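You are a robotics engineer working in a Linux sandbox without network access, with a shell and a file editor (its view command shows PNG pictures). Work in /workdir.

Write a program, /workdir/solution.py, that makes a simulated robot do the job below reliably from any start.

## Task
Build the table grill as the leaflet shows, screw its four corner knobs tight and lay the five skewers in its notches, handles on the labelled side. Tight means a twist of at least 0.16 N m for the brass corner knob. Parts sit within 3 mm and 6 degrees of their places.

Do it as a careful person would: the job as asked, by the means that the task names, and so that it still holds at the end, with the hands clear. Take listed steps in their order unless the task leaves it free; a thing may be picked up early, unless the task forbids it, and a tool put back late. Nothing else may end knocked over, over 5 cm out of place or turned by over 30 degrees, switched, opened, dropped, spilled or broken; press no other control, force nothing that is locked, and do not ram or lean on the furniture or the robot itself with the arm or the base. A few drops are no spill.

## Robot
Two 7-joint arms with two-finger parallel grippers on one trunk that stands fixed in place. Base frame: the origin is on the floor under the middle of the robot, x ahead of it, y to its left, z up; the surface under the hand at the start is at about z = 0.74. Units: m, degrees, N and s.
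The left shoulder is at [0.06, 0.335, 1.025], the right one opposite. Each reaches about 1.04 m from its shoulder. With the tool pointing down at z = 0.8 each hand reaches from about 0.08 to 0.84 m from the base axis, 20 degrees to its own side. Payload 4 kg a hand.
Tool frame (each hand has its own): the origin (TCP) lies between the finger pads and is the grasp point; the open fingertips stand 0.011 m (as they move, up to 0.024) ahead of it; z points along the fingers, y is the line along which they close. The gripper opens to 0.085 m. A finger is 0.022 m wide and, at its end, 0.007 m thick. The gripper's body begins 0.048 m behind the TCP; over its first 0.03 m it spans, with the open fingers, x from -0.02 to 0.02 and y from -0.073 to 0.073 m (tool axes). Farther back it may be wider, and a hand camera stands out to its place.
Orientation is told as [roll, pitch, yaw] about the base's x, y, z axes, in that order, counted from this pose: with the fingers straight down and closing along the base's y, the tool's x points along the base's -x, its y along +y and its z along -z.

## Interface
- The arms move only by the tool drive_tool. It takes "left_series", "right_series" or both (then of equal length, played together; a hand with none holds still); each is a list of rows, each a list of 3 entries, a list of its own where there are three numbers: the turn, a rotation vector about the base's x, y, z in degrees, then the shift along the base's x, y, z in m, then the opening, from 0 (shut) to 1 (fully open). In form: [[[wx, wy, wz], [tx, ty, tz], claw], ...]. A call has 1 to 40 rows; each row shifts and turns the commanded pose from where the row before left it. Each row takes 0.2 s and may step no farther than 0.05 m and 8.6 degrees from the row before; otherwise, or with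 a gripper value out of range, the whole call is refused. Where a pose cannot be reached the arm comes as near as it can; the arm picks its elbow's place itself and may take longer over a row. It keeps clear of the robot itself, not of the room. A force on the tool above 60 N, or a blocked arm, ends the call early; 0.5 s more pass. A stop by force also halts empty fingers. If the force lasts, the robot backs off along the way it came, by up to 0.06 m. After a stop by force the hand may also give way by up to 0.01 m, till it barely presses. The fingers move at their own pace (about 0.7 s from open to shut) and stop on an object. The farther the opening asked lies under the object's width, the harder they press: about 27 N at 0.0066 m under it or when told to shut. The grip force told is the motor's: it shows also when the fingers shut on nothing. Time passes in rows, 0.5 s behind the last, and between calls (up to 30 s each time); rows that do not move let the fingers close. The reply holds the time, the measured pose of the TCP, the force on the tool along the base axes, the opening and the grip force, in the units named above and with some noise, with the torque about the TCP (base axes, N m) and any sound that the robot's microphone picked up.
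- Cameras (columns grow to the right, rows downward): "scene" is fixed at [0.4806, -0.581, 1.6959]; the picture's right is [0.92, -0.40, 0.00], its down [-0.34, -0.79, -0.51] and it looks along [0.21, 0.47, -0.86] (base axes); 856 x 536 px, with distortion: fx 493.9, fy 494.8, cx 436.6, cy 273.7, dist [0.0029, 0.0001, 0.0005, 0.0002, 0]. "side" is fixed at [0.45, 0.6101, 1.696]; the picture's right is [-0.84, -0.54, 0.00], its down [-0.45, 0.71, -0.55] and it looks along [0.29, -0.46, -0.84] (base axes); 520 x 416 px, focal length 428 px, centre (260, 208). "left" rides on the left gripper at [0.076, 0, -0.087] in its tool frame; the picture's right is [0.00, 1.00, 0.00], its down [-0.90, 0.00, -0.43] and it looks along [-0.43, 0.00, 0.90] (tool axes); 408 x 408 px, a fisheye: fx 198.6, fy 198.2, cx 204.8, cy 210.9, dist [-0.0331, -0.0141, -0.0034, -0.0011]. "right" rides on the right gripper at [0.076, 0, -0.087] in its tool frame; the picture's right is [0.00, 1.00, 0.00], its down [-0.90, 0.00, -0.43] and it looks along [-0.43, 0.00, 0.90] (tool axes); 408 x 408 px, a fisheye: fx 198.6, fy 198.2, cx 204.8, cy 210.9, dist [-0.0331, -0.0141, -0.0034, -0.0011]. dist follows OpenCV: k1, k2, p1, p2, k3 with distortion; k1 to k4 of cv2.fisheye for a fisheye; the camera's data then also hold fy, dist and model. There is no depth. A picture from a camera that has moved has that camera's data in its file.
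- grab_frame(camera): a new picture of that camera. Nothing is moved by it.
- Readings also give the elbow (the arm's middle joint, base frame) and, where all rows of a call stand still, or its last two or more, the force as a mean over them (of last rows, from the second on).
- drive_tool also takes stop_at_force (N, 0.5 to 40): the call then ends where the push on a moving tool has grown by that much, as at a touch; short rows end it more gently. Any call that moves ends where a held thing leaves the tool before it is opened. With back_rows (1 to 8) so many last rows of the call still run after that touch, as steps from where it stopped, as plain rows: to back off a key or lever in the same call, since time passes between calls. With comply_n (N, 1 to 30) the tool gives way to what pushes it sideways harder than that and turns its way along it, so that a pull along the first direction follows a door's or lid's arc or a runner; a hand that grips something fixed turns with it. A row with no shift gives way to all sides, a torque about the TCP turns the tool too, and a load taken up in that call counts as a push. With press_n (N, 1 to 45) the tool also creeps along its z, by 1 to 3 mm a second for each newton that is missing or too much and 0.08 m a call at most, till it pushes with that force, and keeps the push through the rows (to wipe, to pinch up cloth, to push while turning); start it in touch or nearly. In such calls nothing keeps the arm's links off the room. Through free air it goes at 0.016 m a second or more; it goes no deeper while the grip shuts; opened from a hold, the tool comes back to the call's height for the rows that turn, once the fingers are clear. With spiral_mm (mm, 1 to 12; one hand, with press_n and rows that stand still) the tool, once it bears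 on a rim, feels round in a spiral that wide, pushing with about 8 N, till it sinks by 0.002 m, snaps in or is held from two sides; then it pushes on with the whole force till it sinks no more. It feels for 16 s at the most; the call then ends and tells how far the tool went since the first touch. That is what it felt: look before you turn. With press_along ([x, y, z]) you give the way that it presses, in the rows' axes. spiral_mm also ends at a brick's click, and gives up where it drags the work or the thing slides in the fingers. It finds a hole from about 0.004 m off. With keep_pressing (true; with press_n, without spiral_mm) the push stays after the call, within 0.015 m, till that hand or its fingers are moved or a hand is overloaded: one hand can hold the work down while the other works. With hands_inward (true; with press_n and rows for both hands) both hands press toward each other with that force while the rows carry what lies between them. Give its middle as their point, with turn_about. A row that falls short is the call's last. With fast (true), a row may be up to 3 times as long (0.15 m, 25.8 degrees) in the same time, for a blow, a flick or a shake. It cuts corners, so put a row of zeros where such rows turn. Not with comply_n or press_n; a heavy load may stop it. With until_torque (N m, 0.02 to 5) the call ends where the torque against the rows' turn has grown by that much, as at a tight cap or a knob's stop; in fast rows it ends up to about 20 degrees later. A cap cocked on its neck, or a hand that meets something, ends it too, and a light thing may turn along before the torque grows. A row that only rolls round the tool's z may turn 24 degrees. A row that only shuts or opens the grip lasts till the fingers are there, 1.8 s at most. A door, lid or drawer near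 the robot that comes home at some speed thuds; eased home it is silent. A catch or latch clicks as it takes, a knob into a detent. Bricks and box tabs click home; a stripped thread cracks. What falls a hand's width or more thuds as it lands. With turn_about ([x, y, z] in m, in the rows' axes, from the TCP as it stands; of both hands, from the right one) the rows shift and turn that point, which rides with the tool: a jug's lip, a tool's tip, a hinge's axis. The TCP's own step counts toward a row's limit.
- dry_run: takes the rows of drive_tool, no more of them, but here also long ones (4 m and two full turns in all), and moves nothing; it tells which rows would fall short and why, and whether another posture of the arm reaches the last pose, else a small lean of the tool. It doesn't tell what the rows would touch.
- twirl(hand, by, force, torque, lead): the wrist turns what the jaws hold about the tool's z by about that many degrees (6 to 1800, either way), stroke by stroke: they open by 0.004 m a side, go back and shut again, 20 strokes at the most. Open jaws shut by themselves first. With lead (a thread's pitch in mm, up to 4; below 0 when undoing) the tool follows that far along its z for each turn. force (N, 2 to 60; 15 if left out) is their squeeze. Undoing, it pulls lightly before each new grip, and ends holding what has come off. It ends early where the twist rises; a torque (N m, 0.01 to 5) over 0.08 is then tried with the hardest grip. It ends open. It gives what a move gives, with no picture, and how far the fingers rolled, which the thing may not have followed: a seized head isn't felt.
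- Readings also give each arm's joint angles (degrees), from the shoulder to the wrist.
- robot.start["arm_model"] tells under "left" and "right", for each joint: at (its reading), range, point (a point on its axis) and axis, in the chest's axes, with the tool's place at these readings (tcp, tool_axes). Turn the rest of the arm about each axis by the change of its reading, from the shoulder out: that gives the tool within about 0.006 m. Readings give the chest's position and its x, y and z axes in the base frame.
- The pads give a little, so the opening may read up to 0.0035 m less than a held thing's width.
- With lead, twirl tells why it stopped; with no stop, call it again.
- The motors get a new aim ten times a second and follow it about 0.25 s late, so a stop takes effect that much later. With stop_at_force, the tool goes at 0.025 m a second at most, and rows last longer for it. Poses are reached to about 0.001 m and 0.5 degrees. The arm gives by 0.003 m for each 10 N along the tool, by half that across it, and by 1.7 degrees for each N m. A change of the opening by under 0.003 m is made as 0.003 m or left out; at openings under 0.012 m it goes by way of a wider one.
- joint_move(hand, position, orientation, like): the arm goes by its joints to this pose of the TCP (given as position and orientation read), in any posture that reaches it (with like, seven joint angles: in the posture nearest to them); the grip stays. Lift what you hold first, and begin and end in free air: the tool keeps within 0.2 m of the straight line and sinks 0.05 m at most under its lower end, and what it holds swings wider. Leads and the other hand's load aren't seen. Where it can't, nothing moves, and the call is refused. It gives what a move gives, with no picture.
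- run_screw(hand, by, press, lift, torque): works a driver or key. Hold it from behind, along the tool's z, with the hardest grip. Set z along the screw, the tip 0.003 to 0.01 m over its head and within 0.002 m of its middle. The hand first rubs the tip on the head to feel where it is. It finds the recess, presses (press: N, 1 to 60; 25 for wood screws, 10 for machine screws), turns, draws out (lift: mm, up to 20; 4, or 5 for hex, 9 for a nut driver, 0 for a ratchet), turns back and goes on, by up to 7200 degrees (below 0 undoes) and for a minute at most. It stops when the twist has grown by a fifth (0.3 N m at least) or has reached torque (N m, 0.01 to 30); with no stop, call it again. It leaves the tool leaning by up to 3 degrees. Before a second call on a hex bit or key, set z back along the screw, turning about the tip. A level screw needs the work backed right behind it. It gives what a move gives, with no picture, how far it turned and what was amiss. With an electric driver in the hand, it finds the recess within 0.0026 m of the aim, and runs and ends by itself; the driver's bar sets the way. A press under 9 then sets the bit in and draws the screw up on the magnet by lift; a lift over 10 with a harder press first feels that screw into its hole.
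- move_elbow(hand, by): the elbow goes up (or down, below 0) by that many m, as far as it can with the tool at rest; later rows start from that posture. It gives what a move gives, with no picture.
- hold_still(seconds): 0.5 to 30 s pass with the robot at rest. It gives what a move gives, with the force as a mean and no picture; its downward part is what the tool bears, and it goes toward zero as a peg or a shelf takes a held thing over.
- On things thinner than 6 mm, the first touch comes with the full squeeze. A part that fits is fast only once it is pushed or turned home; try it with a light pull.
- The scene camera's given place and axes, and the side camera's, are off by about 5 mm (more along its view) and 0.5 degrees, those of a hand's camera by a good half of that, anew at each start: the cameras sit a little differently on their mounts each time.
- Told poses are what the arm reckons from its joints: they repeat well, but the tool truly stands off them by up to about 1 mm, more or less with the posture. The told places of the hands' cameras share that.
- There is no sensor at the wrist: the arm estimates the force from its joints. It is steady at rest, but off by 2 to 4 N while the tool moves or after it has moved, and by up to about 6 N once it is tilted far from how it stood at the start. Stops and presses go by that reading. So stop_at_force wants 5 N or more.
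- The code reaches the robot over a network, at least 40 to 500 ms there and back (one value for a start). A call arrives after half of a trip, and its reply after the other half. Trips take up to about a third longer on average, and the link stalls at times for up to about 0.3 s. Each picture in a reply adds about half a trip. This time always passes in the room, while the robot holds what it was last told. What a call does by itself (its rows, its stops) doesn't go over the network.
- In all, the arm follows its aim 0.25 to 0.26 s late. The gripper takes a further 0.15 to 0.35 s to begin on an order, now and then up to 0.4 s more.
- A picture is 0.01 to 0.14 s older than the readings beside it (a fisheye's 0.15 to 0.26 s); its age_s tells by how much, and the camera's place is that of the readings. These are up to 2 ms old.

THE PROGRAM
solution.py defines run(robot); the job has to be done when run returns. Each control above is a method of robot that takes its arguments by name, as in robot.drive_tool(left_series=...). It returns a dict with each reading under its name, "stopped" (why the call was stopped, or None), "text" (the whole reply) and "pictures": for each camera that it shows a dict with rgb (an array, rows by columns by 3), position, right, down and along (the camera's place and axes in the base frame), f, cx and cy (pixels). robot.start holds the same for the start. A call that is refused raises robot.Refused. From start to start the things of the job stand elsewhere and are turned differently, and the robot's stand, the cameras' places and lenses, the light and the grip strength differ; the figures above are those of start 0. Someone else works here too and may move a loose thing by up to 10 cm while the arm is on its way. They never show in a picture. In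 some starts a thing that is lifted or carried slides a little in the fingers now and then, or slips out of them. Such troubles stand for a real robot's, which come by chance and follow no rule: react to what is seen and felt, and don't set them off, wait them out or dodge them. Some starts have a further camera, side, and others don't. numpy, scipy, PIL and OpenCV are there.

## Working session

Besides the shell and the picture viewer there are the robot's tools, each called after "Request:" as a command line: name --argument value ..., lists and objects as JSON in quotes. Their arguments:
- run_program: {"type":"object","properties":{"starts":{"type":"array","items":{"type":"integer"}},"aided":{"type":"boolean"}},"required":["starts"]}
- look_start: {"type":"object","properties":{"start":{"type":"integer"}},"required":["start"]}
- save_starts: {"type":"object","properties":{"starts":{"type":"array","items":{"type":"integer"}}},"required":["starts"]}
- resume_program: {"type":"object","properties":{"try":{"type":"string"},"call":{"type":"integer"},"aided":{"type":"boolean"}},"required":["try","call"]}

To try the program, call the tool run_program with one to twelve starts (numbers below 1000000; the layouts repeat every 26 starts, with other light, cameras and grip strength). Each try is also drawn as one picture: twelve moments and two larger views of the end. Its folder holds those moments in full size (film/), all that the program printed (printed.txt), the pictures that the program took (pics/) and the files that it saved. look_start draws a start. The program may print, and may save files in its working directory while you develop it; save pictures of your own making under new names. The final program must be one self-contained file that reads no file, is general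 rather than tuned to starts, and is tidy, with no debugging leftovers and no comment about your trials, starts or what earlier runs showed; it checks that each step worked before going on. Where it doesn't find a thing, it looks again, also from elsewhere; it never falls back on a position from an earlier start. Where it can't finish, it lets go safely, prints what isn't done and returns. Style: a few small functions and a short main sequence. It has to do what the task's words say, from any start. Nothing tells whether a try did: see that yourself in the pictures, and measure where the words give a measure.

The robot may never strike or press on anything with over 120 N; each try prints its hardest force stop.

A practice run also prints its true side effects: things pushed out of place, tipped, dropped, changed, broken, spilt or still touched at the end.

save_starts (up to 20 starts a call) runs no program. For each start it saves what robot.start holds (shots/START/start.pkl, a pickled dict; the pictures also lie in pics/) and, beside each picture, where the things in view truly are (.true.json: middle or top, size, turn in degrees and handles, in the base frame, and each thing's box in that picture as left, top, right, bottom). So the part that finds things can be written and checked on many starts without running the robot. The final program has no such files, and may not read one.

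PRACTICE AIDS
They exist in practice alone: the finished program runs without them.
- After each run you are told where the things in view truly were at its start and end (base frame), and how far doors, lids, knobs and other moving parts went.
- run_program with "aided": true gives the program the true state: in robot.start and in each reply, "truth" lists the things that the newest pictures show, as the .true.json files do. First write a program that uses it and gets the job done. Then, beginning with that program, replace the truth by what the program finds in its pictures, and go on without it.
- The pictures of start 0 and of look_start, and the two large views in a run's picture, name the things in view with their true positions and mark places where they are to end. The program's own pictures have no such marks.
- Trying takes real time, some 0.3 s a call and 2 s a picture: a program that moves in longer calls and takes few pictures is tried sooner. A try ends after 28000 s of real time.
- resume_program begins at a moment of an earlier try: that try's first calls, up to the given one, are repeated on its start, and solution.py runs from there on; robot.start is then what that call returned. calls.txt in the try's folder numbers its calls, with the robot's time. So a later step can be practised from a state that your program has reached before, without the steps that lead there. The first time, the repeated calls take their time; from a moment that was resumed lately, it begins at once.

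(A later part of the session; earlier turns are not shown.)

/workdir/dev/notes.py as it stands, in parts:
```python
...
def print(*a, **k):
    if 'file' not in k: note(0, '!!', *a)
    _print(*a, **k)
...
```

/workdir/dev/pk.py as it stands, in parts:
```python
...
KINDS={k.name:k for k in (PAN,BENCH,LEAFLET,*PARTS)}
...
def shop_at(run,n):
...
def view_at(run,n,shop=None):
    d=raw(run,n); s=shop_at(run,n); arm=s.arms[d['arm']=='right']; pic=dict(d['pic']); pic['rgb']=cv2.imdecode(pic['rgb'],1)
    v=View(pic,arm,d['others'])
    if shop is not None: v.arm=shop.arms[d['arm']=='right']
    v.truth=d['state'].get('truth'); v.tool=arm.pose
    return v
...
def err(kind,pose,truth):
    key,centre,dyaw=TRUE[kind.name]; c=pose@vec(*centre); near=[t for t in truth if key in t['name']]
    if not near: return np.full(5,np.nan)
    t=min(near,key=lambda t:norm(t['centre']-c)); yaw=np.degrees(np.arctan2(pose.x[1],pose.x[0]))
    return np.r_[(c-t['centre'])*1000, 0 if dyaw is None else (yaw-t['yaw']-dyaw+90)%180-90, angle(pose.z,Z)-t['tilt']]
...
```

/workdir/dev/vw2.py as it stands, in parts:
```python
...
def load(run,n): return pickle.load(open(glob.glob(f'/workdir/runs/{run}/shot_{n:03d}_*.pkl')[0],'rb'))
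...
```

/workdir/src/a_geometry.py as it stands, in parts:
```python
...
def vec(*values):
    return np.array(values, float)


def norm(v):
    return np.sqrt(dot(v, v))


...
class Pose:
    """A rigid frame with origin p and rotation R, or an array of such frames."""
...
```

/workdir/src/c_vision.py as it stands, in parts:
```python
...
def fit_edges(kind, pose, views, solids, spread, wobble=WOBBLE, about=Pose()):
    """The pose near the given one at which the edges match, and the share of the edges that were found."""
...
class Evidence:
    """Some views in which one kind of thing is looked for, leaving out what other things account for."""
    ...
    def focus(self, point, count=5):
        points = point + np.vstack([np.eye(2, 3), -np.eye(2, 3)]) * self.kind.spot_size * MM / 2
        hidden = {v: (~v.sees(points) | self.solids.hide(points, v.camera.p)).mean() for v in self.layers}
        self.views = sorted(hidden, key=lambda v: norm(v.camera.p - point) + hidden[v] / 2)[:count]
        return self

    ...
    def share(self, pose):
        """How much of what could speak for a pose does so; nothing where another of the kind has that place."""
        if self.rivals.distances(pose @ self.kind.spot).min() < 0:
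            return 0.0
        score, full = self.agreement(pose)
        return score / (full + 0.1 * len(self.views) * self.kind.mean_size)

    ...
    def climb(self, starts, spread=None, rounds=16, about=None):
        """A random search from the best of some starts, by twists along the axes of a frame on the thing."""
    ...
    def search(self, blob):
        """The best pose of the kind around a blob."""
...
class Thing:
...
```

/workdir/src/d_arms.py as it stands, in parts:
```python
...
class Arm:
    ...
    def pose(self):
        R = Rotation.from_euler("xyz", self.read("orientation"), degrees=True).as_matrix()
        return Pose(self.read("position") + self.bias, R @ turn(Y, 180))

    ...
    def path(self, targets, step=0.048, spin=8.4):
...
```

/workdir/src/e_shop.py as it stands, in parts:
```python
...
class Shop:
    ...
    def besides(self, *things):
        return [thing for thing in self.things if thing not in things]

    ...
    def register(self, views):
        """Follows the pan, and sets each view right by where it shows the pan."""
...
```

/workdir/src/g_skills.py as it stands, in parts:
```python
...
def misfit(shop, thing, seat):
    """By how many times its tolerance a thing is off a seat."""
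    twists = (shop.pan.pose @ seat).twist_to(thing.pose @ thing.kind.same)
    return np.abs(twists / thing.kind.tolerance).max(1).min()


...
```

```bash
cd /workdir && cat src/g_skills.py; cat dev/notes.py
```

```text
# ---------------------------------------------------------------- handling the parts

def pick(shop, plan, views):
    arm, thing, grasp = plan.arm, plan.thing, plan.grasp
    shop.park(shop.other(arm))
    thing.pose, arm.opening = plan.start, grasp.opening
    shop.go(arm, (thing.pose @ grasp.pick).back(0.055))
    shop.refine(thing, views + [shop.look(arm)], 0.2)
    tool = thing.pose @ grasp.pick
    arm.settle(tool.back(0.035))
    arm.move(tool, step=0.005, stop_at_force=6)
    short = tool.inv() @ arm.pose
    if norm(short.p) > 0.004:
        raise Trouble(f"the fingers met something on the way to the {thing.kind.name}")
    arm.open_to(0)
    note(1, 'gap', arm.gap, 'short', short.p * 1000)  #dev
    if not 0.4 * grasp.width < arm.gap < max(grasp.width + 0.004, grasp.opening - 0.012):
        raise Trouble(f"the fingers missed the {thing.kind.name}")
    arm.load, arm.grasp = thing, grasp._replace(hold=grasp.hold @ short)
    arm.move(arm.pose + 0.03 * Z, step=0.005)


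def let_go(arm):
    arm.load.pose = arm.pose @ arm.grasp.hold.inv()
    arm.load = None
    arm.open_to(arm.grasp.width + RELEASE)
    arm.move(arm.pose.back(0.04), step=0.015)


def lower(arm, pose, force=6):
    """Lowers the load to a pose or until it bears on something; tells how far above the pose it is then."""
    tool = pose @ arm.grasp.hold
    arm.move(tool + -0.0015 * Z, step=0.005, stop_at_force=force)
    return arm.pose.p[2] - tool.p[2]


def put_down(shop, arm, pose):
    shop.go(arm, pose @ arm.grasp.hold + 0.025 * Z)
    lower(arm, pose)
    let_go(arm)


def shake_down(arm, start, end, size):
    """Lowers the load a little while it sways and twists by up to so many millimetres, to find a narrow gap."""
    reach = norm(arm.load.kind.corners[:, :2]).max() / MM
    t = np.linspace(0, 1, 25)
    sway = size * np.minimum(1, 6 * (1 - t))[:, None] * np.c_[0.7 * sin(720 * t), sin(1440 * t), 0 * t, 0 * t, 0 * t, 0 * t]
    sway[:, 5] = np.degrees(size * sin(1080 * t) / reach) * 0.7
    path = Pose(start.p + t[:, None] * (end.p - start.p), start.R).nudged(sway) @ arm.grasp.hold
    arm.drive(arm.rows(Pose.join([arm.pose, path]), 1))


class Fitting:
    """Brings a held part into its seat, guided by the cameras."""

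    def __init__(self, shop, arm, goal):
        self.shop, self.arm, self.kind = shop, arm, arm.load.kind
        self.seat, self.cameras = shop.pan.pose.inv() @ goal, [arm]

    def above(self, height, aside=0 * X):
        return self.shop.pan.pose @ (self.seat + height * Z + aside)

    def arrive(self, aside=0 * X):
        shop, arm = self.shop, self.arm
        pose = self.above(self.kind.hover, aside)
        shop.go(arm, pose @ arm.grasp.hold)
        if self.kind.watched:
            watcher, arm.load.pose = shop.other(arm), pose
            watcher.opening = 0
            points = np.vstack([self.above(h * self.kind.hover) @ self.kind.landmarks for h in (1, 0.7)])
            shop.go(watcher, shop.vantage(watcher, points, 4 * (1 - np.abs(SIGHTS @ pose.y)), arm.load))
            self.cameras.append(watcher)

    def observe(self, scale):
        self.arm.load.pose = self.arm.pose @ self.arm.grasp.hold.inv()
        views = [self.shop.look(camera) for camera in self.cameras]
        self.shop.register(views)
        self.shop.see_load(self.arm, views, scale)
        return self.arm.load.pose

    def line_up(self, height, within, aside=0 * X, scale=0.4):
        self.arm.settle(self.above(height, aside) @ self.arm.grasp.hold)
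        for _ in range(3):
            pose = self.observe(scale)
            target = self.above(height, aside)
            off = norm(pose @ self.kind.corners - target @ self.kind.corners).max()
            note(1, 'line up', height, target.twist_to(pose))  #dev
            self.arm.settle(target @ self.arm.grasp.hold)
            if off < within:
                return

    def grate(self):
        inward = -0.012 * np.sign(self.seat.p[1]) * Y
        self.arrive(inward)
        for size in (0, 1.0, 1.8):
            self.line_up(self.kind.hover, 0.002, inward, 1)
            self.arm.settle(self.above(0.009) @ self.arm.grasp.hold)
            if size:
                shake_down(self.arm, self.above(0.007), self.above(0.003), size)
            if lower(self.arm, self.above(0)) < 0.002:
                return True
        return False

    def wall(self):
        self.arrive()
        self.line_up(self.kind.hover, 0.003, scale=1)
        for size in (0.4, 0.9, 1.5):
            self.line_up(0.075, 0.0016)
            shake_down(self.arm, self.above(0.0715), self.above(0.066), size)
            pose = self.observe(0.4)
            feet = (self.above(0).inv() @ pose @ (self.kind.corners[:8] * (1, 1, 0)))[:, 2]
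            note(1, 'feet', feet[[0, -1]] * 1000, self.above(0.066).twist_to(pose), self.arm.read('force'))  #dev
            if feet.max() < 0.0685:
                self.arm.move(self.above(0.06) @ self.arm.grasp.hold, step=0.002)
                return lower(self.arm, self.above(0), 8) < 0.003
        return False

    def knob(self):
        self.arrive()
        self.line_up(self.kind.hover, 0.002, scale=1)
        height = lower(self.arm, self.above(0))
        note(1, 'knob height', height)  #dev
        if height > 0.0025:
            self.arm.drive(self.arm.rows(self.arm.pose[None], 2), press_n=10, spiral_mm=4, press_along=[0, 0, -1])
            height = self.arm.pose.p[2] - (self.above(0) @ self.arm.grasp.hold).p[2]
            note(1, 'knob height', height)  #dev
        return height < 0.0025

    def skewer(self):
        self.arrive()
        self.line_up(self.kind.hover, 0.002, scale=1)
        lower(self.arm, self.above(0.002))
        return True


FITTINGS = {GRATE: Fitting.grate, LONG_WALL: Fitting.wall, END_WALL: Fitting.wall, KNOB: Fitting.knob, SKEWER: Fitting.skewer}


def misfit(shop, thing, seat):
    """By how many times its tolerance a thing is off a seat."""
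    twists = (shop.pan.pose @ seat).twist_to(thing.pose @ thing.kind.same)
    return np.abs(twists / thing.kind.tolerance).max(1).min()


def confirm(shop, arm, thing, seat):
    views = [shop.look(shop.other(arm))] if thing.kind.watched else []
    views += shop.inspect(arm, thing)
    shop.register(views)
    shop.refine(thing, views, 0.3)
    note(0, 'misfit', thing.kind.name, '%.2f' % misfit(shop, thing, seat))  #dev
    if misfit(shop, thing, seat) < 1:
        thing.seat, thing.pose = seat, shop.pan.pose @ seat


def carry(shop, kind, seat):
    """Makes one move toward having a part in this seat."""
    loose = [thing for thing in shop.things if thing.kind is kind and thing.seat is None]
    if not loose:
        return shop.search_around(shop.pan.pose.p)
    plan = plan_move(shop, loose, shop.pan.pose @ seat)
    thing = plan.thing
    thing.failures += 1
    plan.arm.opening = 0
    views = shop.inspect(plan.arm, thing)
    shop.refine(thing, views)
    plan = plan_move(shop, [thing], shop.pan.pose @ seat)
    pick(shop, plan, views)
    if not plan.final:
        thing.failures -= 2
        return put_down(shop, plan.arm, plan.end)
    if not FITTINGS[kind](Fitting(shop, plan.arm, plan.end)):
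        raise Trouble(f"the {kind.name} did not go in")
    let_go(plan.arm)
    confirm(shop, plan.arm, thing, seat)


def slide_pan(shop, goal):
    """Slides the pan over the table with a hand on each of its near posts."""
    grips = {arm: hand_down((-0.0618, 0.127 * arm.side, 0.108), -90 * arm.side) for arm in shop.arms}
    shop.park(shop.arms[1])
    for arm, grip in grips.items():
        arm.opening = 0.04
        shop.go(arm, shop.pan.pose @ grip + 0.06 * Z)
    shop.register([shop.look(arm) for arm in shop.arms])
    for arm, grip in grips.items():
        if arm.move(shop.pan.pose @ grip, step=0.005, stop_at_force=8):
            raise Trouble("the fingers met something on the way to a post")
    for arm in shop.arms:
        arm.open_to(0)
    way = shop.pan.pose.nudged(np.linspace(0, 1, 30)[:, None] * shop.pan.pose.twist_to(goal))
    arm.call("drive_tool", **{f"{arm.name}_series": arm.rows(way @ grip, 1) for arm, grip in grips.items()})
    left, right = (arm.pose @ grip.inv() for arm, grip in grips.items())
    shop.place_pan(levelled(left.nudged(left.twist_to(right) / 2)))
    for arm in shop.arms:
        arm.open_to(0.04)
        arm.move(arm.pose.back(0.06), step=0.015, rest=1)
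    shop.register([shop.look(arm) for arm in shop.arms])


def tighten(shop, knob):
    """Screws down a knob that sits on its stud; tells whether it came tight."""
    options = [(arm, efforts(shop, arm, knob, shop.pan.pose @ knob.seat, True)) for arm in shop.arms]
    plan = min((cheapest(knob, arm, effort, effort, True) for arm, effort in options), key=lambda plan: plan.cost)
    arm, tool = plan.arm, plan.start @ plan.grasp.hold
    shop.park(shop.other(arm))
    arm.opening = plan.grasp.opening
    shop.go(arm, tool.back(0.035))
    arm.settle(tool.back(0.03))
    arm.move(tool, step=0.005, stop_at_force=6)
    for _ in range(4):
        reply = arm.call("twirl", hand=arm.name, by=1440, force=15, torque=0.22, lead=1.0)
        note(0, 'twirl', reply['stopped'], '|', reply['text'][-400:].replace('\n', ' '), arm.pose.p - tool.p)  #dev
        if reply["stopped"]:
            break
    arm.open_to(plan.grasp.opening)
    arm.move(arm.pose.back(0.04), step=0.015)
    return True


def free_hands(shop, trouble):
    """After a trouble: puts down what is held, backs off, and looks for what has gone astray."""
    lost = trouble.args[0] if isinstance(trouble, Gone) else None
    for arm in shop.arms:
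        if arm.load is not None and isinstance(trouble, Slip):
            lost, arm.load = arm.load, None
        if arm.load is not None:
            thing = arm.load
            arm.move(arm.pose + thing.kind.hover * Z, step=0.01)
            index = [i for i, g in enumerate(thing.kind.grasps) if g.pick is arm.grasp.pick]
            allowed = np.isin(np.arange(len(thing.kind.grasps)), index)
            options = [efforts(shop, arm, thing, rest, False, allowed) for rest in free_rests(shop, thing, 30)]
            put_down(shop, arm, min(options, key=lambda option: option[0].min())[1][index[0]])
        elif shop.obstacles(arm).gaps(arm.pose, arm.balls).min(initial=1) < 0.02:
            arm.open_to(max(arm.opening, arm.gap + RELEASE * (arm.gap > 0.001)))
            arm.move(arm.pose.back(0.04), step=0.015)
    if lost is not None:
        shop.things.remove(lost)
        shop.search_around(lost.middle)


def install(shop, kind, seat):
    trouble = None
    for _ in range(10):
        try:
            if trouble is not None:
                trouble, past = None, trouble
                free_hands(shop, past)
            goal = plan_slide(shop, kind, seat) if kind in (GRATE, LONG_WALL) else None
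            if goal is None and kind is END_WALL and norm(shop.pan.pose.twist_to(shop.pan_home) * (1, 1, 1, 2, 2, 2)) > 15:
                goal = shop.pan_home
            if goal is not None:
                slide_pan(shop, goal)
            carry(shop, kind, seat)
        except Trouble as error:
            trouble = error
            print(f"{shop.arms[0].state['time']:.0f} s: {error}")
        for thing in shop.things:
            if thing.seat is seat:
                return thing
    return None


def run(robot):
    shop = Shop(robot)
    start_notes(shop)  #dev
    shop.get_bearings()
    for kind in PARTS:
        for seat in kind.seats:
            thing = install(shop, kind, seat)
            if thing is None:
                print(f"Not done: the {kind.name} and all that comes after it.")
                return
            if kind is KNOB:
                if kind.seats.index(seat) not in TWIRL: continue  #dev
                tighten(shop, thing)
    for arm in shop.arms:
        shop.park(arm)


import pickle, time
np.set_printoptions(precision=1, suppress=True, linewidth=200)
DEV = dict(n=0, shop=None, log=None)
def start_notes(shop):
    DEV['shop'] = shop; DEV['log'] = open('log.txt', 'w')
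def note(level, *a):
    if DEV['shop'] is None: return
    line = '%4.0f c%3.0f p%d ' % (DEV['shop'].arms[0].state['time'], time.process_time(), DEV['n']) + '  ' * level + ' '.join(map(str, a))
    print(line, file=DEV['log'], flush=True)
_print = print
def print(*a, **k):
    if 'file' not in k: note(0, '!!', *a)
    _print(*a, **k)
def keep_picture(shop, arm, picture):
    DEV['n'] += 1
    st = {k: v for k, v in arm.state.items() if k not in ('pictures', 'arm_model')}
    pic = dict(picture); pic['rgb'] = cv2.imencode('.png', picture['rgb'])[1]
    d = dict(arm=arm.name, pic=pic, state=st, others=shop.other(arm).body,
             arms={a.name: (a.eye.p, a.eye.R, a.bias, a.white) for a in shop.arms},
             things=[(t.kind.name, np.array(t.pose.p), np.array(t.pose.R), t.seat is not None, t is arm.load) for t in shop.things])
    pickle.dump(d, open('p%03d.pkl' % DEV['n'], 'wb'))
    DEV.setdefault('truth', []).insert(0, st.get('truth') or [])
TRUE = {'pan': ('pan', (0, 0, 0.061), 90), 'grate': ('grate', (0, 0, 0.014), 90), 'long wall': ('notched', (0, 0, 0.035), 0),
        'end wall': ('end wall', (0, -0.014, 0.035), 0), 'knob': ('knob', (0, 0, 0.01175), None), 'skewer': ('skewer', (0, 0, 0), 90)}
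def judge(shop, thing, tag, level=1):
    key, centre, dyaw = TRUE[thing.kind.name]; c = thing.pose @ vec(*centre); text = ''
    lists = DEV.get('truth', [])[:40 if tag == 'found' else 2]
    near = [t for l in lists for t in l if key in t['name']]
    if near:
        t = min(near, key=lambda t: round(norm(t['centre'] - c), 2 + (tag == 'found')) if tag == 'found' else norm(t['centre'] - c) > 0.02)
        if norm(t['centre'] - c) > 0.02: t = min(near, key=lambda t: norm(t['centre'] - c))
        yaw = np.degrees(np.arctan2(thing.pose.x[1], thing.pose.x[0]))
        text = 'err %s yaw %.1f tilt %.1f/%.1f' % ((c - t['centre']) * 1000, 0 if dyaw is None else (yaw - t['yaw'] - dyaw + 90) % 180 - 90, angle(thing.pose.z, Z), t['tilt'])
    note(level, tag, thing.kind.name, (c * 1000).round(), text)
```

```bash
cd /workdir && cat dev/pk.py tmp/ed.py tmp/t.py; ls runs; grep -h -A3 -B6 "misfit.* [1-9]\." runs/01[89]_*/log.txt | grep -v travel | head -90; grep -c . runs/01[89]_*/log.txt
```

```text
import sys,time,pickle,os,glob; sys.path.insert(0,'/workdir/dev'); import vw
for f in sorted(glob.glob('/workdir/src/[a-z]_*.py')): exec(compile(open(f).read(),f,'exec'))
DEBUG=os.environ.get('D')
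np.set_printoptions(precision=1, suppress=True, linewidth=200)
def note(level,*a):
    if DEBUG: print('   ',*a)
def judge(*a,**k): pass
KINDS={k.name:k for k in (PAN,BENCH,LEAFLET,*PARTS)}
class FakeRobot: pass
def raw(run,n): return pickle.load(open('/workdir/runs/%s/p%03d.pkl'%(run,n),'rb'))
def shop_at(run,n):
    d=raw(run,n); r=FakeRobot(); r.start=d['state']; shop=Shop(r)
    for a in shop.arms:
        p,R,a.bias,a.white=d['arms'][a.name]; a.eye=Pose(p,turn(rotvec(R)))
    for name,p,R,seated,held in d['things']:
        t=Thing(KINDS[name],Pose(p,turn(rotvec(R)))); t.seat=True if seated else None; t.held=held; shop.things.append(t)
        if name=='pan': shop.pan=t
        if name=='bench': shop.bench=t
    shop.truth=d['state'].get('truth')
    return shop
def view_at(run,n,shop=None):
    d=raw(run,n); s=shop_at(run,n); arm=s.arms[d['arm']=='right']; pic=dict(d['pic']); pic['rgb']=cv2.imdecode(pic['rgb'],1)
    v=View(pic,arm,d['others'])
    if shop is not None: v.arm=shop.arms[d['arm']=='right']
    v.truth=d['state'].get('truth'); v.tool=arm.pose
    return v
def draw(view,things,scale=2,colour=(0,255,0)):
    im=cv2.resize(np.ascontiguousarray(view.rgb[:,:,::-1]),None,fx=scale,fy=scale,interpolation=cv2.INTER_CUBIC)
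    for k,p in things:
        q=k.patches[:,:3]*MM; P=np.vstack([k.edges[:,0],np.reshape(k.marks,(-1,7))[:,:3]*MM]) if k.edge_boxes else np.vstack([q[np.abs(dot(unit(k.patches[:,3:6]),unit(p.inv()@view.camera.p-q)))<0.3],k.line_points])
        for u in view.project(p@P): cv2.circle(im,tuple(((u+0.5)*scale-0.5).round().astype(int).tolist()),0,colour,-1)
    return im
def sheet(ims,cols,path='/workdir/tmp/o.png'):
    ims=list(ims)+[ims[0]*0]*(-len(ims)%cols)
    cv2.imwrite(path,np.vstack([np.hstack(ims[i:i+cols]) for i in range(0,len(ims),cols)]))
TRUE = {'pan': ('pan', (0, 0, 0.061), 90), 'grate': ('grate', (0, 0, 0.014), 90), 'long wall': ('notched', (0, 0, 0.035), 0),
        'end wall': ('end wall', (0, -0.014, 0.035), 0), 'knob': ('knob', (0, 0, 0.01175), None), 'skewer': ('skewer', (0, 0, 0), 90)}
def err(kind,pose,truth):
    key,centre,dyaw=TRUE[kind.name]; c=pose@vec(*centre); near=[t for t in truth if key in t['name']]
    if not near: return np.full(5,np.nan)
    t=min(near,key=lambda t:norm(t['centre']-c)); yaw=np.degrees(np.arctan2(pose.x[1],pose.x[0]))
    return np.r_[(c-t['centre'])*1000, 0 if dyaw is None else (yaw-t['yaw']-dyaw+90)%180-90, angle(pose.z,Z)-t['tilt']]
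if __name__=='__main__':
    run=sys.argv[1]; ims=[]
    for n in sys.argv[2:]:
        n=int(n); v=view_at(run,n); s=shop_at(run,n)
        im=draw(v,[(t.kind,t.pose) for t in s.things if t.kind not in (BENCH,)] if not os.environ.get('N') else [],float(os.environ.get('S',1.5)))
        cv2.putText(im,str(n),(5,20),0,0.7,(255,255,255),2); ims.append(im)
    sheet(ims,min(len(ims),int(os.environ.get('C',3))))
def sub(f,a,b,c=1):
    s=open(f).read(); assert s.count(a)>=1,(f,a); open(f,'w').write(s.replace(a,b,c))
def between(f,a,b,new):
    s=open(f).read(); i=s.index(a); j=s.index(b,i+1) if b else len(s); open(f,'w').write(s[:i]+new+s[j:])
A,B,C,D,E,F,G=['/workdir/src/'+n for n in ('a_geometry.py','b_parts.py','c_vision.py','d_arms.py','e_shop.py','f_plan.py','g_skills.py')]
import json,glob
for s in range(26):
    seen={}
    for c in ('scene','side','left','right'):
        try: d=json.load(open(f'shots/{s}/pics/000_{c}.true.json'))
        except: continue
        for t in d['things']:
            seen[(t['name'],tuple(t['centre']))]=t
    print('---',s, len(seen))
    by={}
    for (n,c),t in sorted(seen.items()):
        by.setdefault(n,[]).append('(%d %d %d|%d %d)'%(c[0]*1000,c[1]*1000,c[2]*1000,t['yaw'],t['tilt']))
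    for n in by: print('  ',n.split()[-2][:4],n.split()[-1],' '.join(by[n]))
003_start16
004_start9
005_start9
006_start5
007_start9
008_start7
009_start9
010_start9
011_start9
012_start7
013_start7
014_start7
015_start1
015_start11
016_start1
016_start11
016_start18
017_start10
017_start13
017_start16
017_start18
017_start19
017_start2
017_start22
017_start23
017_start24
017_start3
017_start6
017_start8
018_start0
018_start4
019_start1
019_start11
019_start18
019_start19
019_start2
019_start7
 222 c 33 p36   held grate [714.  82. 806.] err [ 8.7 -2.2 -9.7] yaw 0.4 tilt 7.4/5.0
 222 c 33 p36   line up 0.02 [11.1  0.2 -1.1  5.6 -4.8  0.6]
 239 c 34 p38     pan 0.51 pan [704.  34. 801.] err [-0.5 -1.1  0. ] yaw -0.2 tilt 0.0/0.0
 239 c 34 p38   refined 0.74 0.61 grate [697.  94. 787.] err [-0.5 -0.8  1.6] yaw -1.0 tilt 6.8/10.0
 239 c 34 p38 misfit grate 3.86
 239 c 34 p38 plan grate left 0.1 True [697.  94. 779.] lean 10 slant 0
--
 283 c 38 p46   held grate [709.  83. 813.] err [ 5.4 -0.5 -3.4] yaw -0.5 tilt 5.9/5.0
 283 c 38 p46   line up 0.02 [ 7.  -1.1  5.1 -3.7 -4.5 -0.7]
 305 c 38 p48     pan 0.54 pan [705.  34. 801.] err [-0.5 -1.1  0. ] yaw -0.1 tilt 0.0/0.0
 305 c 39 p48   refined 0.70 0.58 grate [699.  94. 784.] err [-0.1 -0.9 -0.7] yaw 0.1 tilt 9.3/10.0
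 305 c 39 p48 misfit grate 3.73
 305 c 39 p48 plan grate left 0.2 True [698.  94. 776.] lean 10 slant 0
--
 670 c 65 p108   feet [66.3 66.7] [-0.2 -0.6  0.5 -0.2  0.2 -0.3] [-0.3, 1.9, -1.5]
 690 c 66 p111     pan 0.53 pan [705.  34. 801.] err [-0.1 -1.1 -0. ] yaw -0.1 tilt 0.0/0.0
 690 c 66 p111   refined 0.54 0.66 end wall [700. 178. 815.] err [-4.9 -0.6 -0.4] yaw -0.1 tilt 1.2/1.0
 690 c 66 p111 misfit end wall 2.13
 690 c 67 p111 plan end wall left 0.3 True [700. 164. 815.] lean 15 slant 0
--
 761 c 73 p126   feet [66.9 67.7] [-2.4  1.2  1.3  0.1  0.3 -0.8] [-0.8, 1.8, -0.2]
 782 c 74 p129     pan 0.54 pan [705.  34. 801.] err [ 0.  -1.2 -0. ] yaw -0.0 tilt 0.0/0.0
 782 c 74 p129   refined 0.45 0.67 end wall [711. 178. 814.] err [ 7.4  0.3 -1.2] yaw 0.2 tilt 0.5/0.0
 782 c 74 p129 misfit end wall 2.76
 782 c 74 p129 plan end wall left 0.3 True [711. 164. 814.] lean 15 slant 0
--
 626 c 52 p109   knob height 0.003252419044573629
 632 c 52 p109   knob height -0.0032475809554263213
 638 c 52 p111     pan 0.53 pan [704. -17. 801.] err [-0.8 -1.5 -0. ] yaw -0.0 tilt 0.0/0.0
 638 c 53 p111   refined 0.67 0.67 knob [770. 113. 866.] err [-0.4 -1.8 -2.4] yaw 0.0 tilt 1.0/0.0
 638 c 53 p111 misfit knob 1.07
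 638 c 53 p111 plan knob left 0.5 True [770. 113. 866.] lean 16 slant 0
--
 546 c 39 p74   feet [68.  66.9] [-0.  -0.7  1.4 -0.  -0.5 -0.3] [1.2, -0.3, -2.0]
 568 c 39 p77     pan 0.52 pan [705. -15. 801.] err [-0.3  0.2 -0. ] yaw 0.0 tilt 0.0/0.0
 568 c 40 p77   refined 0.63 0.53 end wall [ 701. -161.  812.] err [-4.9 -2.4 -3. ] yaw 0.2 tilt 0.9/1.0
 568 c 40 p77 misfit end wall 1.28
 568 c 40 p77 plan end wall right 1.1 True [554.  65. 778.] lean 15 slant 0
--
 871 c 66 p134   line up 0.015 [-0.4  1.2 -1.2 -0.2 -0.1  0.4]
 877 c 66 p134   knob height -0.0009616413840216609
 884 c 67 p136     pan 0.28 pan [706. -15. 801.] err [-0.3  0.2 -0. ] yaw -0.4 tilt 0.0/0.0
 884 c 67 p136   refined 0.49 0.50 knob [642. 115. 865.] err [ 0.  -0.2 -3.2] yaw 0.0 tilt 0.2/0.0
 884 c 67 p136 misfit knob 1.37
 884 c 67 p136 plan knob left 0.4 True [642. 115. 865.] lean 8 slant 0
--
 141 c 24 p25   held grate [754. -65. 807.] err [-0.5  0.4 -0.2] yaw 0.0 tilt 0.1/0.0
 141 c 24 p25   line up 0.02 [-0.1 -0.2 -0.7  0.1 -0.1  0.1]
 161 c 24 p27     pan 0.68 pan [755. -15. 801.] err [-0.2  0.2 -0. ] yaw -0.1 tilt 0.0/0.0
 161 c 25 p27   refined 0.39 0.40 grate [754. -67. 785.] err [-1.5  8.7 -3.2] yaw -0.3 tilt 0.6/0.0
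 161 c 25 p27 misfit grate 3.33
 161 c 25 p27 plan grate right 0.4 True [754. -67. 777.] lean 10 slant 0
runs/018_start0/log.txt:165
runs/018_start4/log.txt:338
runs/019_start1/log.txt:421
runs/019_start11/log.txt:270
runs/019_start18/log.txt:493
runs/019_start19/log.txt:406
runs/019_start2/log.txt:5
runs/019_start7/log.txt:113
```

```bash
cd /workdir && grep -H "twirl" runs/01[89]_*/log.txt | cut -c1-520; grep -H "misfit.* [1-9]\." runs/01[89]_*/log.txt; python3 - <<'E'
import pickle
d=pickle.load(open('runs/019_start1/p060.pkl','rb'))
print(d['state'].keys()); 
for t in d['state']['truth']: print(t)
E
```

```text
runs/019_start1/log.txt: 741 c 55 p118 twirl the grip shut on nothing | , 1.1] right_mean force: [-1.12, -1.75, 1.09] right_ft_torque: [0.16, -0.15, -0.06] right_finger_gap: 0.0 right_grip_force: 22.1 right_joint angles: [-29.4, 11.0, -12.8, 93.9, 2.2, 75.4, 16.4] right_elbow: [0.126, -0.3741, 1.438] chest position: [-0.0001, -0.0, 1.0249] chest axes: [[1.0, 0.0, 0.0], [0.0, 1.0, 0.0], [0.0, 0.0, 1.0]] fingers rolled: 441.0 strokes: 6 stopped: the grip shut on nothing [-0.  0.  0.]
runs/019_start18/log.txt: 652 c 48 p93 twirl the grip shut on nothing | n force: [-1.38, -0.37, 0.34] right_ft_torque: [0.0, -0.34, -0.13] right_finger_gap: 0.0 right_grip_force: 28.2 right_joint angles: [-34.9, 11.3, -19.8, 93.9, 3.9, 75.6, 14.4] right_elbow: [0.1232, -0.3811, 1.4381] chest position: [-0.0002, 0.0, 1.0249] chest axes: [[1.0, 0.0, 0.0], [0.0, 1.0, 0.0], [0.0, 0.0, 1.0]] stops so far: 1 fingers rolled: 285.0 strokes: 3 stopped: the grip shut on nothing [-0.  0.  0.]
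runs/019_start19/log.txt: 787 c 63 p123 twirl the grip shut on nothing |  -0.8] right_mean force: [1.21, 1.77, -0.87] right_ft_torque: [-0.2, 0.13, 0.07] right_finger_gap: 0.0 right_grip_force: 34.0 right_joint angles: [-49.2, 13.8, -38.6, 93.4, 8.7, 75.9, 9.4] right_elbow: [0.1178, -0.4071, 1.4341] chest position: [0.0001, -0.0001, 1.0247] chest axes: [[1.0, 0.0, 0.0], [0.0, 1.0, 0.0], [0.0, 0.0, 1.0]] fingers rolled: 267.0 strokes: 5 stopped: the grip shut on nothing [-0.  0.  0.]
runs/018_start0/log.txt: 239 c 34 p38 misfit grate 3.86
runs/018_start0/log.txt: 305 c 39 p48 misfit grate 3.73
runs/018_start4/log.txt: 690 c 66 p111 misfit end wall 2.13
runs/018_start4/log.txt: 782 c 74 p129 misfit end wall 2.76
runs/019_start1/log.txt: 638 c 53 p111 misfit knob 1.07
runs/019_start11/log.txt: 568 c 40 p77 misfit end wall 1.28
runs/019_start19/log.txt: 884 c 67 p136 misfit knob 1.37
runs/019_start7/log.txt: 161 c 25 p27 misfit grate 3.33
dict_keys(['stopped', 'text', 'time', 'left_position', 'left_orientation', 'left_force', 'left_ft_torque', 'left_finger_gap', 'left_grip_force', 'left_joint angles', 'left_elbow', 'right_position', 'right_orientation', 'right_force', 'right_ft_torque', 'right_finger_gap', 'right_grip_force', 'right_joint angles', 'right_elbow', 'chest position', 'chest axes', 'truth', "right joints allow a turn about the tool's z of", "left joints allow a turn about the tool's z of", 'taken', 'left_mean force', 'right_mean force', 'stopped in row 4 (left hand)'])
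{'name': 'notched grill wall', 'centre': [0.769, -0.016, 0.815], 'size': [0.249, 0.002, 0.07], 'yaw': 90.0, 'tilt': 0, 'foot_top_z': [0.78, 0.85]}
{'name': 'grill end wall', 'centre': [0.541, 0.065, 0.778], 'size': [0.119, 0.03, 0.07], 'yaw': -90.0, 'tilt': 1, 'foot_top_z': [0.743, 0.813]}
{'name': 'cast charcoal grate', 'centre': [0.704, 0.045, 0.788], 'size': [0.115, 0.12, 0.028], 'yaw': 90.0, 'tilt': 0, 'foot_top_z': [0.774, 0.802]}
{'name': 'notched grill wall', 'centre': [0.64, -0.015, 0.911], 'size': [0.249, 0.002, 0.07], 'yaw': -90.0, 'tilt': 0, 'foot_top_z': [0.875, 0.946]}
{'name': 'grill end wall', 'centre': [0.525, -0.186, 0.747], 'size': [0.119, 0.03, 0.07], 'yaw': 86.0, 'tilt': 59, 'foot_top_z': [0.716, 0.778]}
{'name': 'cast charcoal grate', 'centre': [0.705, -0.077, 0.788], 'size': [0.115, 0.12, 0.028], 'yaw': -90.0, 'tilt': 0, 'foot_top_z': [0.774, 0.802]}
{'name': 'dark-handled skewer', 'centre': [0.7, -0.227, 0.76], 'size': [0.015, 0.243, 0.015], 'yaw': -90.0, 'tilt': 0, 'foot_top_z': [0.753, 0.768]}
{'name': 'dark-handled skewer', 'centre': [0.7, -0.271, 0.76], 'size': [0.015, 0.243, 0.015], 'yaw': -90.0, 'tilt': 0, 'foot_top_z': [0.753, 0.768]}
{'name': 'dark-handled skewer', 'centre': [0.7, -0.315, 0.76], 'size': [0.015, 0.243, 0.015], 'yaw': -90.0, 'tilt': 0, 'foot_top_z': [0.753, 0.768]}
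{'name': 'dark-handled skewer', 'centre': [0.7, -0.359, 0.76], 'size': [0.015, 0.243, 0.015], 'yaw': -90.0, 'tilt': 0, 'foot_top_z': [0.753, 0.768]}
{'name': 'dark-handled skewer', 'centre': [0.763, -0.48, 0.745], 'size': [0.015, 0.243, 0.015], 'yaw': 128.0, 'tilt': 2, 'foot_top_z': [0.734, 0.756]}
{'name': 'brass corner knob', 'centre': [0.586, -0.106, 0.752], 'size': [0.024, 0.024, 0.024], 'yaw': -139.0, 'tilt': 0, 'foot_top_z': [0.74, 0.763]}
{'name': 'brass corner knob', 'centre': [0.581, -0.166, 0.752], 'size': [0.024, 0.024, 0.024], 'yaw': -54.0, 'tilt': 0, 'foot_top_z': [0.74, 0.763]}
{'name': 'brass corner knob', 'centre': [0.515, -0.343, 0.752], 'size': [0.024, 0.024, 0.024], 'yaw': 164.0, 'tilt': 0, 'foot_top_z': [0.74, 0.763]}
{'name': 'brass corner knob', 'centre': [0.565, -0.49, 0.752], 'size': [0.024, 0.024, 0.024], 'yaw': 97.0, 'tilt': 0, 'foot_top_z': [0.74, 0.763]}
{'name': 'table grill pan', 'centre': [0.705, -0.015, 0.801], 'size': [0.274, 0.144, 0.122], 'yaw': -90.0, 'tilt': 0, 'foot_top_z': [0.74, 0.862]}
```

```bash
cd /workdir && cat > tmp/r1.py <<'E'
import sys; sys.path.insert(0,'/workdir/dev')
from pk import *
import re
# all refine calls of edge kinds
for log in sorted(glob.glob('/workdir/runs/01[89]_*/log.txt')):
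    run=log.split('/')[-2]; L=[l for l in open(log) if 'travel' not in l]
    for i,l in enumerate(L):
        m=re.search(r'p(\d+) misfit (grate|long wall|end wall) (\S+)',l)
        if not m: continue
        n=int(m[1]); kind=KINDS[m[2]]; shop=shop_at(run,n); ns=range(n-1-kind.watched,n+1)
        views=[view_at(run,k,shop) for k in ns]
        thing=min((t for t in shop.things if t.kind is kind and not t.seat),key=lambda t:norm(t.pose.p-shop.pan.pose.p-0.04*Z)+min(norm((shop.pan.pose@s).p-t.pose.p) for s in kind.seats)*5)
        shop.register(views)
        seat=min(kind.seats,key=lambda s:norm((shop.pan.pose@s).p-thing.pose.p)); sp=shop.pan.pose@seat
        ev=Evidence(kind,views,shop.besides(thing)).focus(thing.middle)
        truth=views[-1].truth+views[-2].truth
        p1,s1=fit_edges(kind,sp,views,ev.solids,vec(0.6,0.6,0.8,0.6,0.4,0.4),about=Pose(kind.spot))
        p2,s2=fit_edges(kind,thing.pose,views,ev.solids,0.5*kind.spread,about=Pose(kind.spot))
        p3=ev.climb(thing.pose[None],0.3*kind.spread); p4,s4=fit_edges(kind,p3,views,ev.solids,0.5*kind.spread,about=Pose(kind.spot))
        f=lambda p:'%s %.2f %.2f'%(err(kind,p,truth),ev.share(p),misfit(shop,Thing(kind,p),seat))
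        print(run,n,kind.name,m[3],'| seat',f(p1),'e%.2f'%s1,'| wide',f(p2),'e%.2f'%s2,'| climb',f(p4),'e%.2f'%s4,'%.2f'%ev.share(p3))
E
python3 tmp/r1.py
```

```text
018_start0 27 grate 0.23 | seat [-0.9  0.6 -1.  -0.2  0. ] 0.62 0.43 e0.60 | wide [-2.6  0.6 -0.6 -0.2  0.4] 0.62 0.22 e0.63 | climb [-2.5  0.6 -0.6 -0.2  0.6] 0.63 0.19 e0.63 0.65
018_start0 38 grate 3.86 | seat [ 6.6 -0.5  4.5 -1.1 -9.2] 0.42 0.90 e0.34 | wide [-0.1 -0.6  4.4 -1.  -5.5] 0.57 3.12 e0.40 | climb [-0.3 -1.  -0.2 -0.2 -0.5] 0.58 3.69 e0.54 0.62
018_start0 48 grate 3.73 | seat [ 5.6 -0.6  4.1 -1.  -9.3] 0.41 0.74 e0.36 | wide [ 0.3 -0.7  2.2 -0.6 -3.6] 0.56 2.76 e0.47 | climb [-0.1 -0.7 -2.6  0.   0.5] 0.53 3.24 e0.47 0.60
018_start4 31 grate 0.69 | seat [-0.1  0.6 -0.4 -0.   0.7] 0.41 0.40 e0.69 | wide [ 0.4  0.2  0.  -0.   0.7] 0.37 0.55 e0.77 | climb [ 0.4  0.2 -0.  -0.   0.6] 0.37 0.53 e0.77 0.50
018_start4 45 grate 0.50 | seat [ 0.1 -0.4 -0.4 -0.   0.8] 0.51 0.25 e0.71 | wide [ 0.4 -0.3 -0.4 -0.1  0.7] 0.48 0.21 e0.71 | climb [ 0.4 -0.3 -0.4 -0.1  0.7] 0.49 0.18 e0.71 0.56
018_start4 63 long wall 0.16 | seat [-0.3 -0.3  0.3  0.1  0.1] 0.63 0.12 e0.85 | wide [-0.3 -0.3  0.4  0.1  0.1] 0.63 0.17 e0.85 | climb [-0.4 -0.4  0.4  0.1  0.2] 0.62 0.18 e0.85 0.70
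018_start4 81 long wall 0.46 | seat [-0.5 -0.1  0.6 -0.1  0.1] 0.58 0.28 e0.83 | wide [-0.5  0.1  0.9 -0.1  0.1] 0.58 0.40 e0.81 | climb [-0.5  0.1  0.9 -0.1  0.1] 0.57 0.42 e0.81 0.59
018_start4 99 end wall 0.59 | seat [-1.  -1.3  0.1  0.1  0.1] 0.64 0.15 e0.70 | wide [-0.2 -1.4 -0.5  0.1  0.6] 0.67 0.21 e0.89 | climb [-2.5 -1.7  0.5  0.3  0.7] 0.64 0.49 e0.85 0.73
018_start4 111 end wall 2.13 | seat [ 0.1 -0.5 -0.2 -0.  -0.2] 0.57 0.27 e0.67 | wide [-0.  -0.4 -0.4  0.1 -0.1] 0.56 0.31 e0.74 | climb [-4.9 -0.6 -0.4 -0.1  0.2] 0.57 0.49 e0.76 0.66
018_start4 129 end wall 2.76 | seat [1.  0.2 0.1 0.2 0.4] 0.60 0.26 e0.78 | wide [-0.5  0.4  0.1  0.3  0.4] 0.62 0.33 e0.79 | climb [5.7 0.4 0.1 0.2 0.5] 0.61 0.46 e0.68 0.65
019_start1 27 grate 0.39 | seat [-0.6  0.2 -0.7 -0.2  0.4] 0.27 0.11 e0.72 | wide [ 0.5  0.5 -0.4 -0.2  0.6] 0.26 0.36 e0.71 | climb [-1.3  0.7  0.4 -0.2  1.2] 0.26 0.39 e0.63 0.43
019_start1 39 grate 0.45 | seat [ 0.2  0.2 -0.7 -0.2  0.2] 0.48 0.30 e0.69 | wide [-0.2 -0.  -0.4 -0.2  0.2] 0.46 0.45 e0.73 | climb [-0.1 -0.1 -0.5 -0.2  0.2] 0.47 0.45 e0.72 0.62
019_start1 53 long wall 0.26 | seat [ 0.   0.1  0.4 -0.1  0. ] 0.44 0.17 e0.83 | wide [-0.1 -0.   0.7 -0.1  0. ] 0.44 0.30 e0.85 | climb [-0.1 -0.   0.6 -0.1  0. ] 0.44 0.26 e0.85 0.55
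019_start1 67 long wall 0.46 | seat [-1.3 -0.6  0.6 -0.3  0.3] 0.32 0.27 e0.75 | wide [-1.2 -0.6  1.2 -0.3  0.4] 0.34 0.55 e0.74 | climb [-1.  -0.4  1.  -0.2  0.7] 0.35 0.46 e0.70 0.49
019_start1 81 end wall 0.55 | seat [-1.7 -1.3  0.3 -0.3  0.1] 0.64 0.17 e0.83 | wide [-1.5 -1.5  0.5 -0.3  0.1] 0.63 0.24 e0.84 | climb [-7.1 -1.6  0.4 -0.2  0.6] 0.66 0.55 e0.76 0.68
019_start1 93 end wall 0.25 | seat [-1.2  0.2 -0.   0.  -0.8] 0.60 0.09 e0.66 | wide [-0.1  0.4 -0.   0.1 -0.7] 0.62 0.16 e0.61 | climb [ 1.4  0.4 -0.   0.2 -0.6] 0.62 0.25 e0.63 0.64
019_start11 26 grate 0.31 | seat [-0.8  0.6 -0.8 -0.5  0.1] 0.15 0.22 e0.71 | wide [-1.5  0.8 -0.5 -0.4  0.3] 0.13 0.35 e0.72 | climb [ 0.2  0.8 -0.5 -0.3  0.4] 0.12 0.31 e0.70 0.35
019_start11 32 grate 0.22 | seat [ 0.1 -0.2 -0.7 -0.2  0.4] 0.25 0.12 e0.66 | wide [ 0.3 -0.3 -0.4 -0.2  1.2] 0.23 0.36 e0.66 | climb [ 0.3 -0.3 -0.6 -0.2  0.7] 0.25 0.22 e0.67 0.52
019_start11 49 long wall 0.27 | seat [-0.7 -0.8  0.4 -0.1  0.1] 0.64 0.19 e0.86 | wide [-0.8 -0.3  0.6 -0.1  0.1] 0.65 0.28 e0.86 | climb [-0.8 -0.3  0.6 -0.1  0.1] 0.65 0.27 e0.86 0.70
019_start11 61 long wall 0.32 | seat [-0.5  1.2  0.5 -0.   0.1] 0.57 0.23 e0.71 | wide [-0.4  0.9  0.7 -0.   0.2] 0.56 0.33 e0.71 | climb [-0.4  1.   0.7 -0.   0.2] 0.56 0.32 e0.71 0.61
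019_start11 77 end wall 1.28 | seat [-0.8 -0.1  0.3 -0.1 -0.4] 0.48 0.21 e0.69 | wide [-0.9 -0.2  0.4  0.3  0.2] 0.47 0.51 e0.72 | climb [-4.9 -2.4 -3.   0.2 -0.1] 0.42 1.28 e0.75 0.53
019_start18 27 grate 0.66 | seat [ 0.6 -0.1 -0.2 -0.3  0.6] 0.39 0.18 e0.64 | wide [-1.1 -0.6 -0.3 -0.2  0.8] 0.40 0.66 e0.58 | climb [-1.2 -0.7 -0.3 -0.3  0.8] 0.40 0.66 e0.58 0.53
019_start18 34 grate 0.45 | seat [-0.1 -0.2 -0.3 -0.7  1.2] 0.18 0.39 e0.59 | wide [-0.6 -0.5 -0.1 -0.7  1.4] 0.19 0.45 e0.64 | climb [-1.2 -0.6 -0.2 -0.6  1.4] 0.18 0.45 e0.65 0.45
019_start18 46 long wall 0.26 | seat [-0.3  0.1  0.5 -0.1  0.1] 0.45 0.23 e0.85 | wide [-0.4 -0.2  0.8 -0.1  0.1] 0.43 0.35 e0.85 | climb [-0.3 -0.4  0.6 -0.   0.1] 0.43 0.26 e0.84 0.57
019_start18 58 long wall 0.25 | seat [-1.3 -1.   0.4 -0.   0.3] 0.44 0.20 e0.69 | wide [-1.3 -1.1  0.7 -0.   0.4] 0.44 0.30 e0.68 | climb [-1.3 -1.9  0.6 -0.   0.4] 0.45 0.25 e0.68 0.50
019_start18 72 end wall 0.48 | seat [-2.3 -1.   0.2 -0.1 -0.2] 0.64 0.26 e0.73 | wide [-1.  -1.   0.4 -0.1 -0.1] 0.63 0.30 e0.75 | climb [-7.1 -1.   0.4  0.1 -0.2] 0.62 0.48 e0.71 0.66
019_start18 86 end wall 0.59 | seat [-0.9  0.1  0.1  0.  -0.5] 0.51 0.26 e0.75 | wide [-2.5  0.2 -0.1 -0.   0.4] 0.54 0.45 e0.68 | climb [-7.   0.2 -0.  -0.3 -1. ] 0.55 0.59 e0.68 0.60
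019_start19 27 grate 0.31 | seat [-0.1 -0.4 -0.8 -0.5  0.3] 0.07 0.23 e0.72 | wide [-1.3 -0.  -0.3 -0.5  0.5] 0.08 0.30 e0.69 | climb [ 0.3 -0.3 -0.8 -0.5  0.4] 0.04 0.31 e0.72 0.33
019_start19 34 grate 0.37 | seat [-0.1  0.5 -0.4 -0.7  0.8] 0.17 0.26 e0.68 | wide [ 0.2  0.3 -0.2 -0.7  0.9] 0.16 0.36 e0.75 | climb [ 0.2  0.2 -0.2 -0.7  0.9] 0.17 0.37 e0.75 0.43
019_start19 52 long wall 0.26 | seat [-0.3  0.1  0.5 -0.1  0.3] 0.56 0.24 e0.79 | wide [-0.4  0.5  0.8 -0.   0.3] 0.57 0.37 e0.82 | climb [-0.3  0.5  0.6 -0.1  0.3] 0.57 0.26 e0.82 0.66
019_start19 64 long wall 0.66 | seat [-0.9  0.8  0.6 -0.1  0.2] 0.44 0.27 e0.82 | wide [-1.   0.4  1.4 -0.1  0.3] 0.43 0.64 e0.79 | climb [-1.   0.2  1.5 -0.1  0.3] 0.43 0.66 e0.78 0.51
019_start19 78 end wall 0.50 | seat [-1.2 -0.3  0.3 -0.1 -0.2] 0.63 0.26 e0.65 | wide [-1.1 -0.4  0.7 -0.1 -0.1] 0.62 0.42 e0.65 | climb [-6.1 -0.4  0.7 -0.  -0.1] 0.63 0.50 e0.66 0.66
019_start19 105 end wall 0.38 | seat [-1.   0.6  0.4 -0.7  0.6] 0.61 0.24 e0.69 | wide [-0.4  0.7  0.7 -0.6  0.6] 0.60 0.30 e0.72 | climb [-2.   0.7  0.5 -0.6  1. ] 0.61 0.38 e0.75 0.70
019_start7 27 grate 3.33 | seat [-0.3 -0.1 -0.8 -0.5  0.1] 0.19 0.15 e0.75 | wide [-1.2  0.2 -0.3 -0.5  0.2] 0.18 0.34 e0.77 | climb [-1.5  8.7 -3.2 -0.3  0.6] 0.24 3.33 e0.36 0.40
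```

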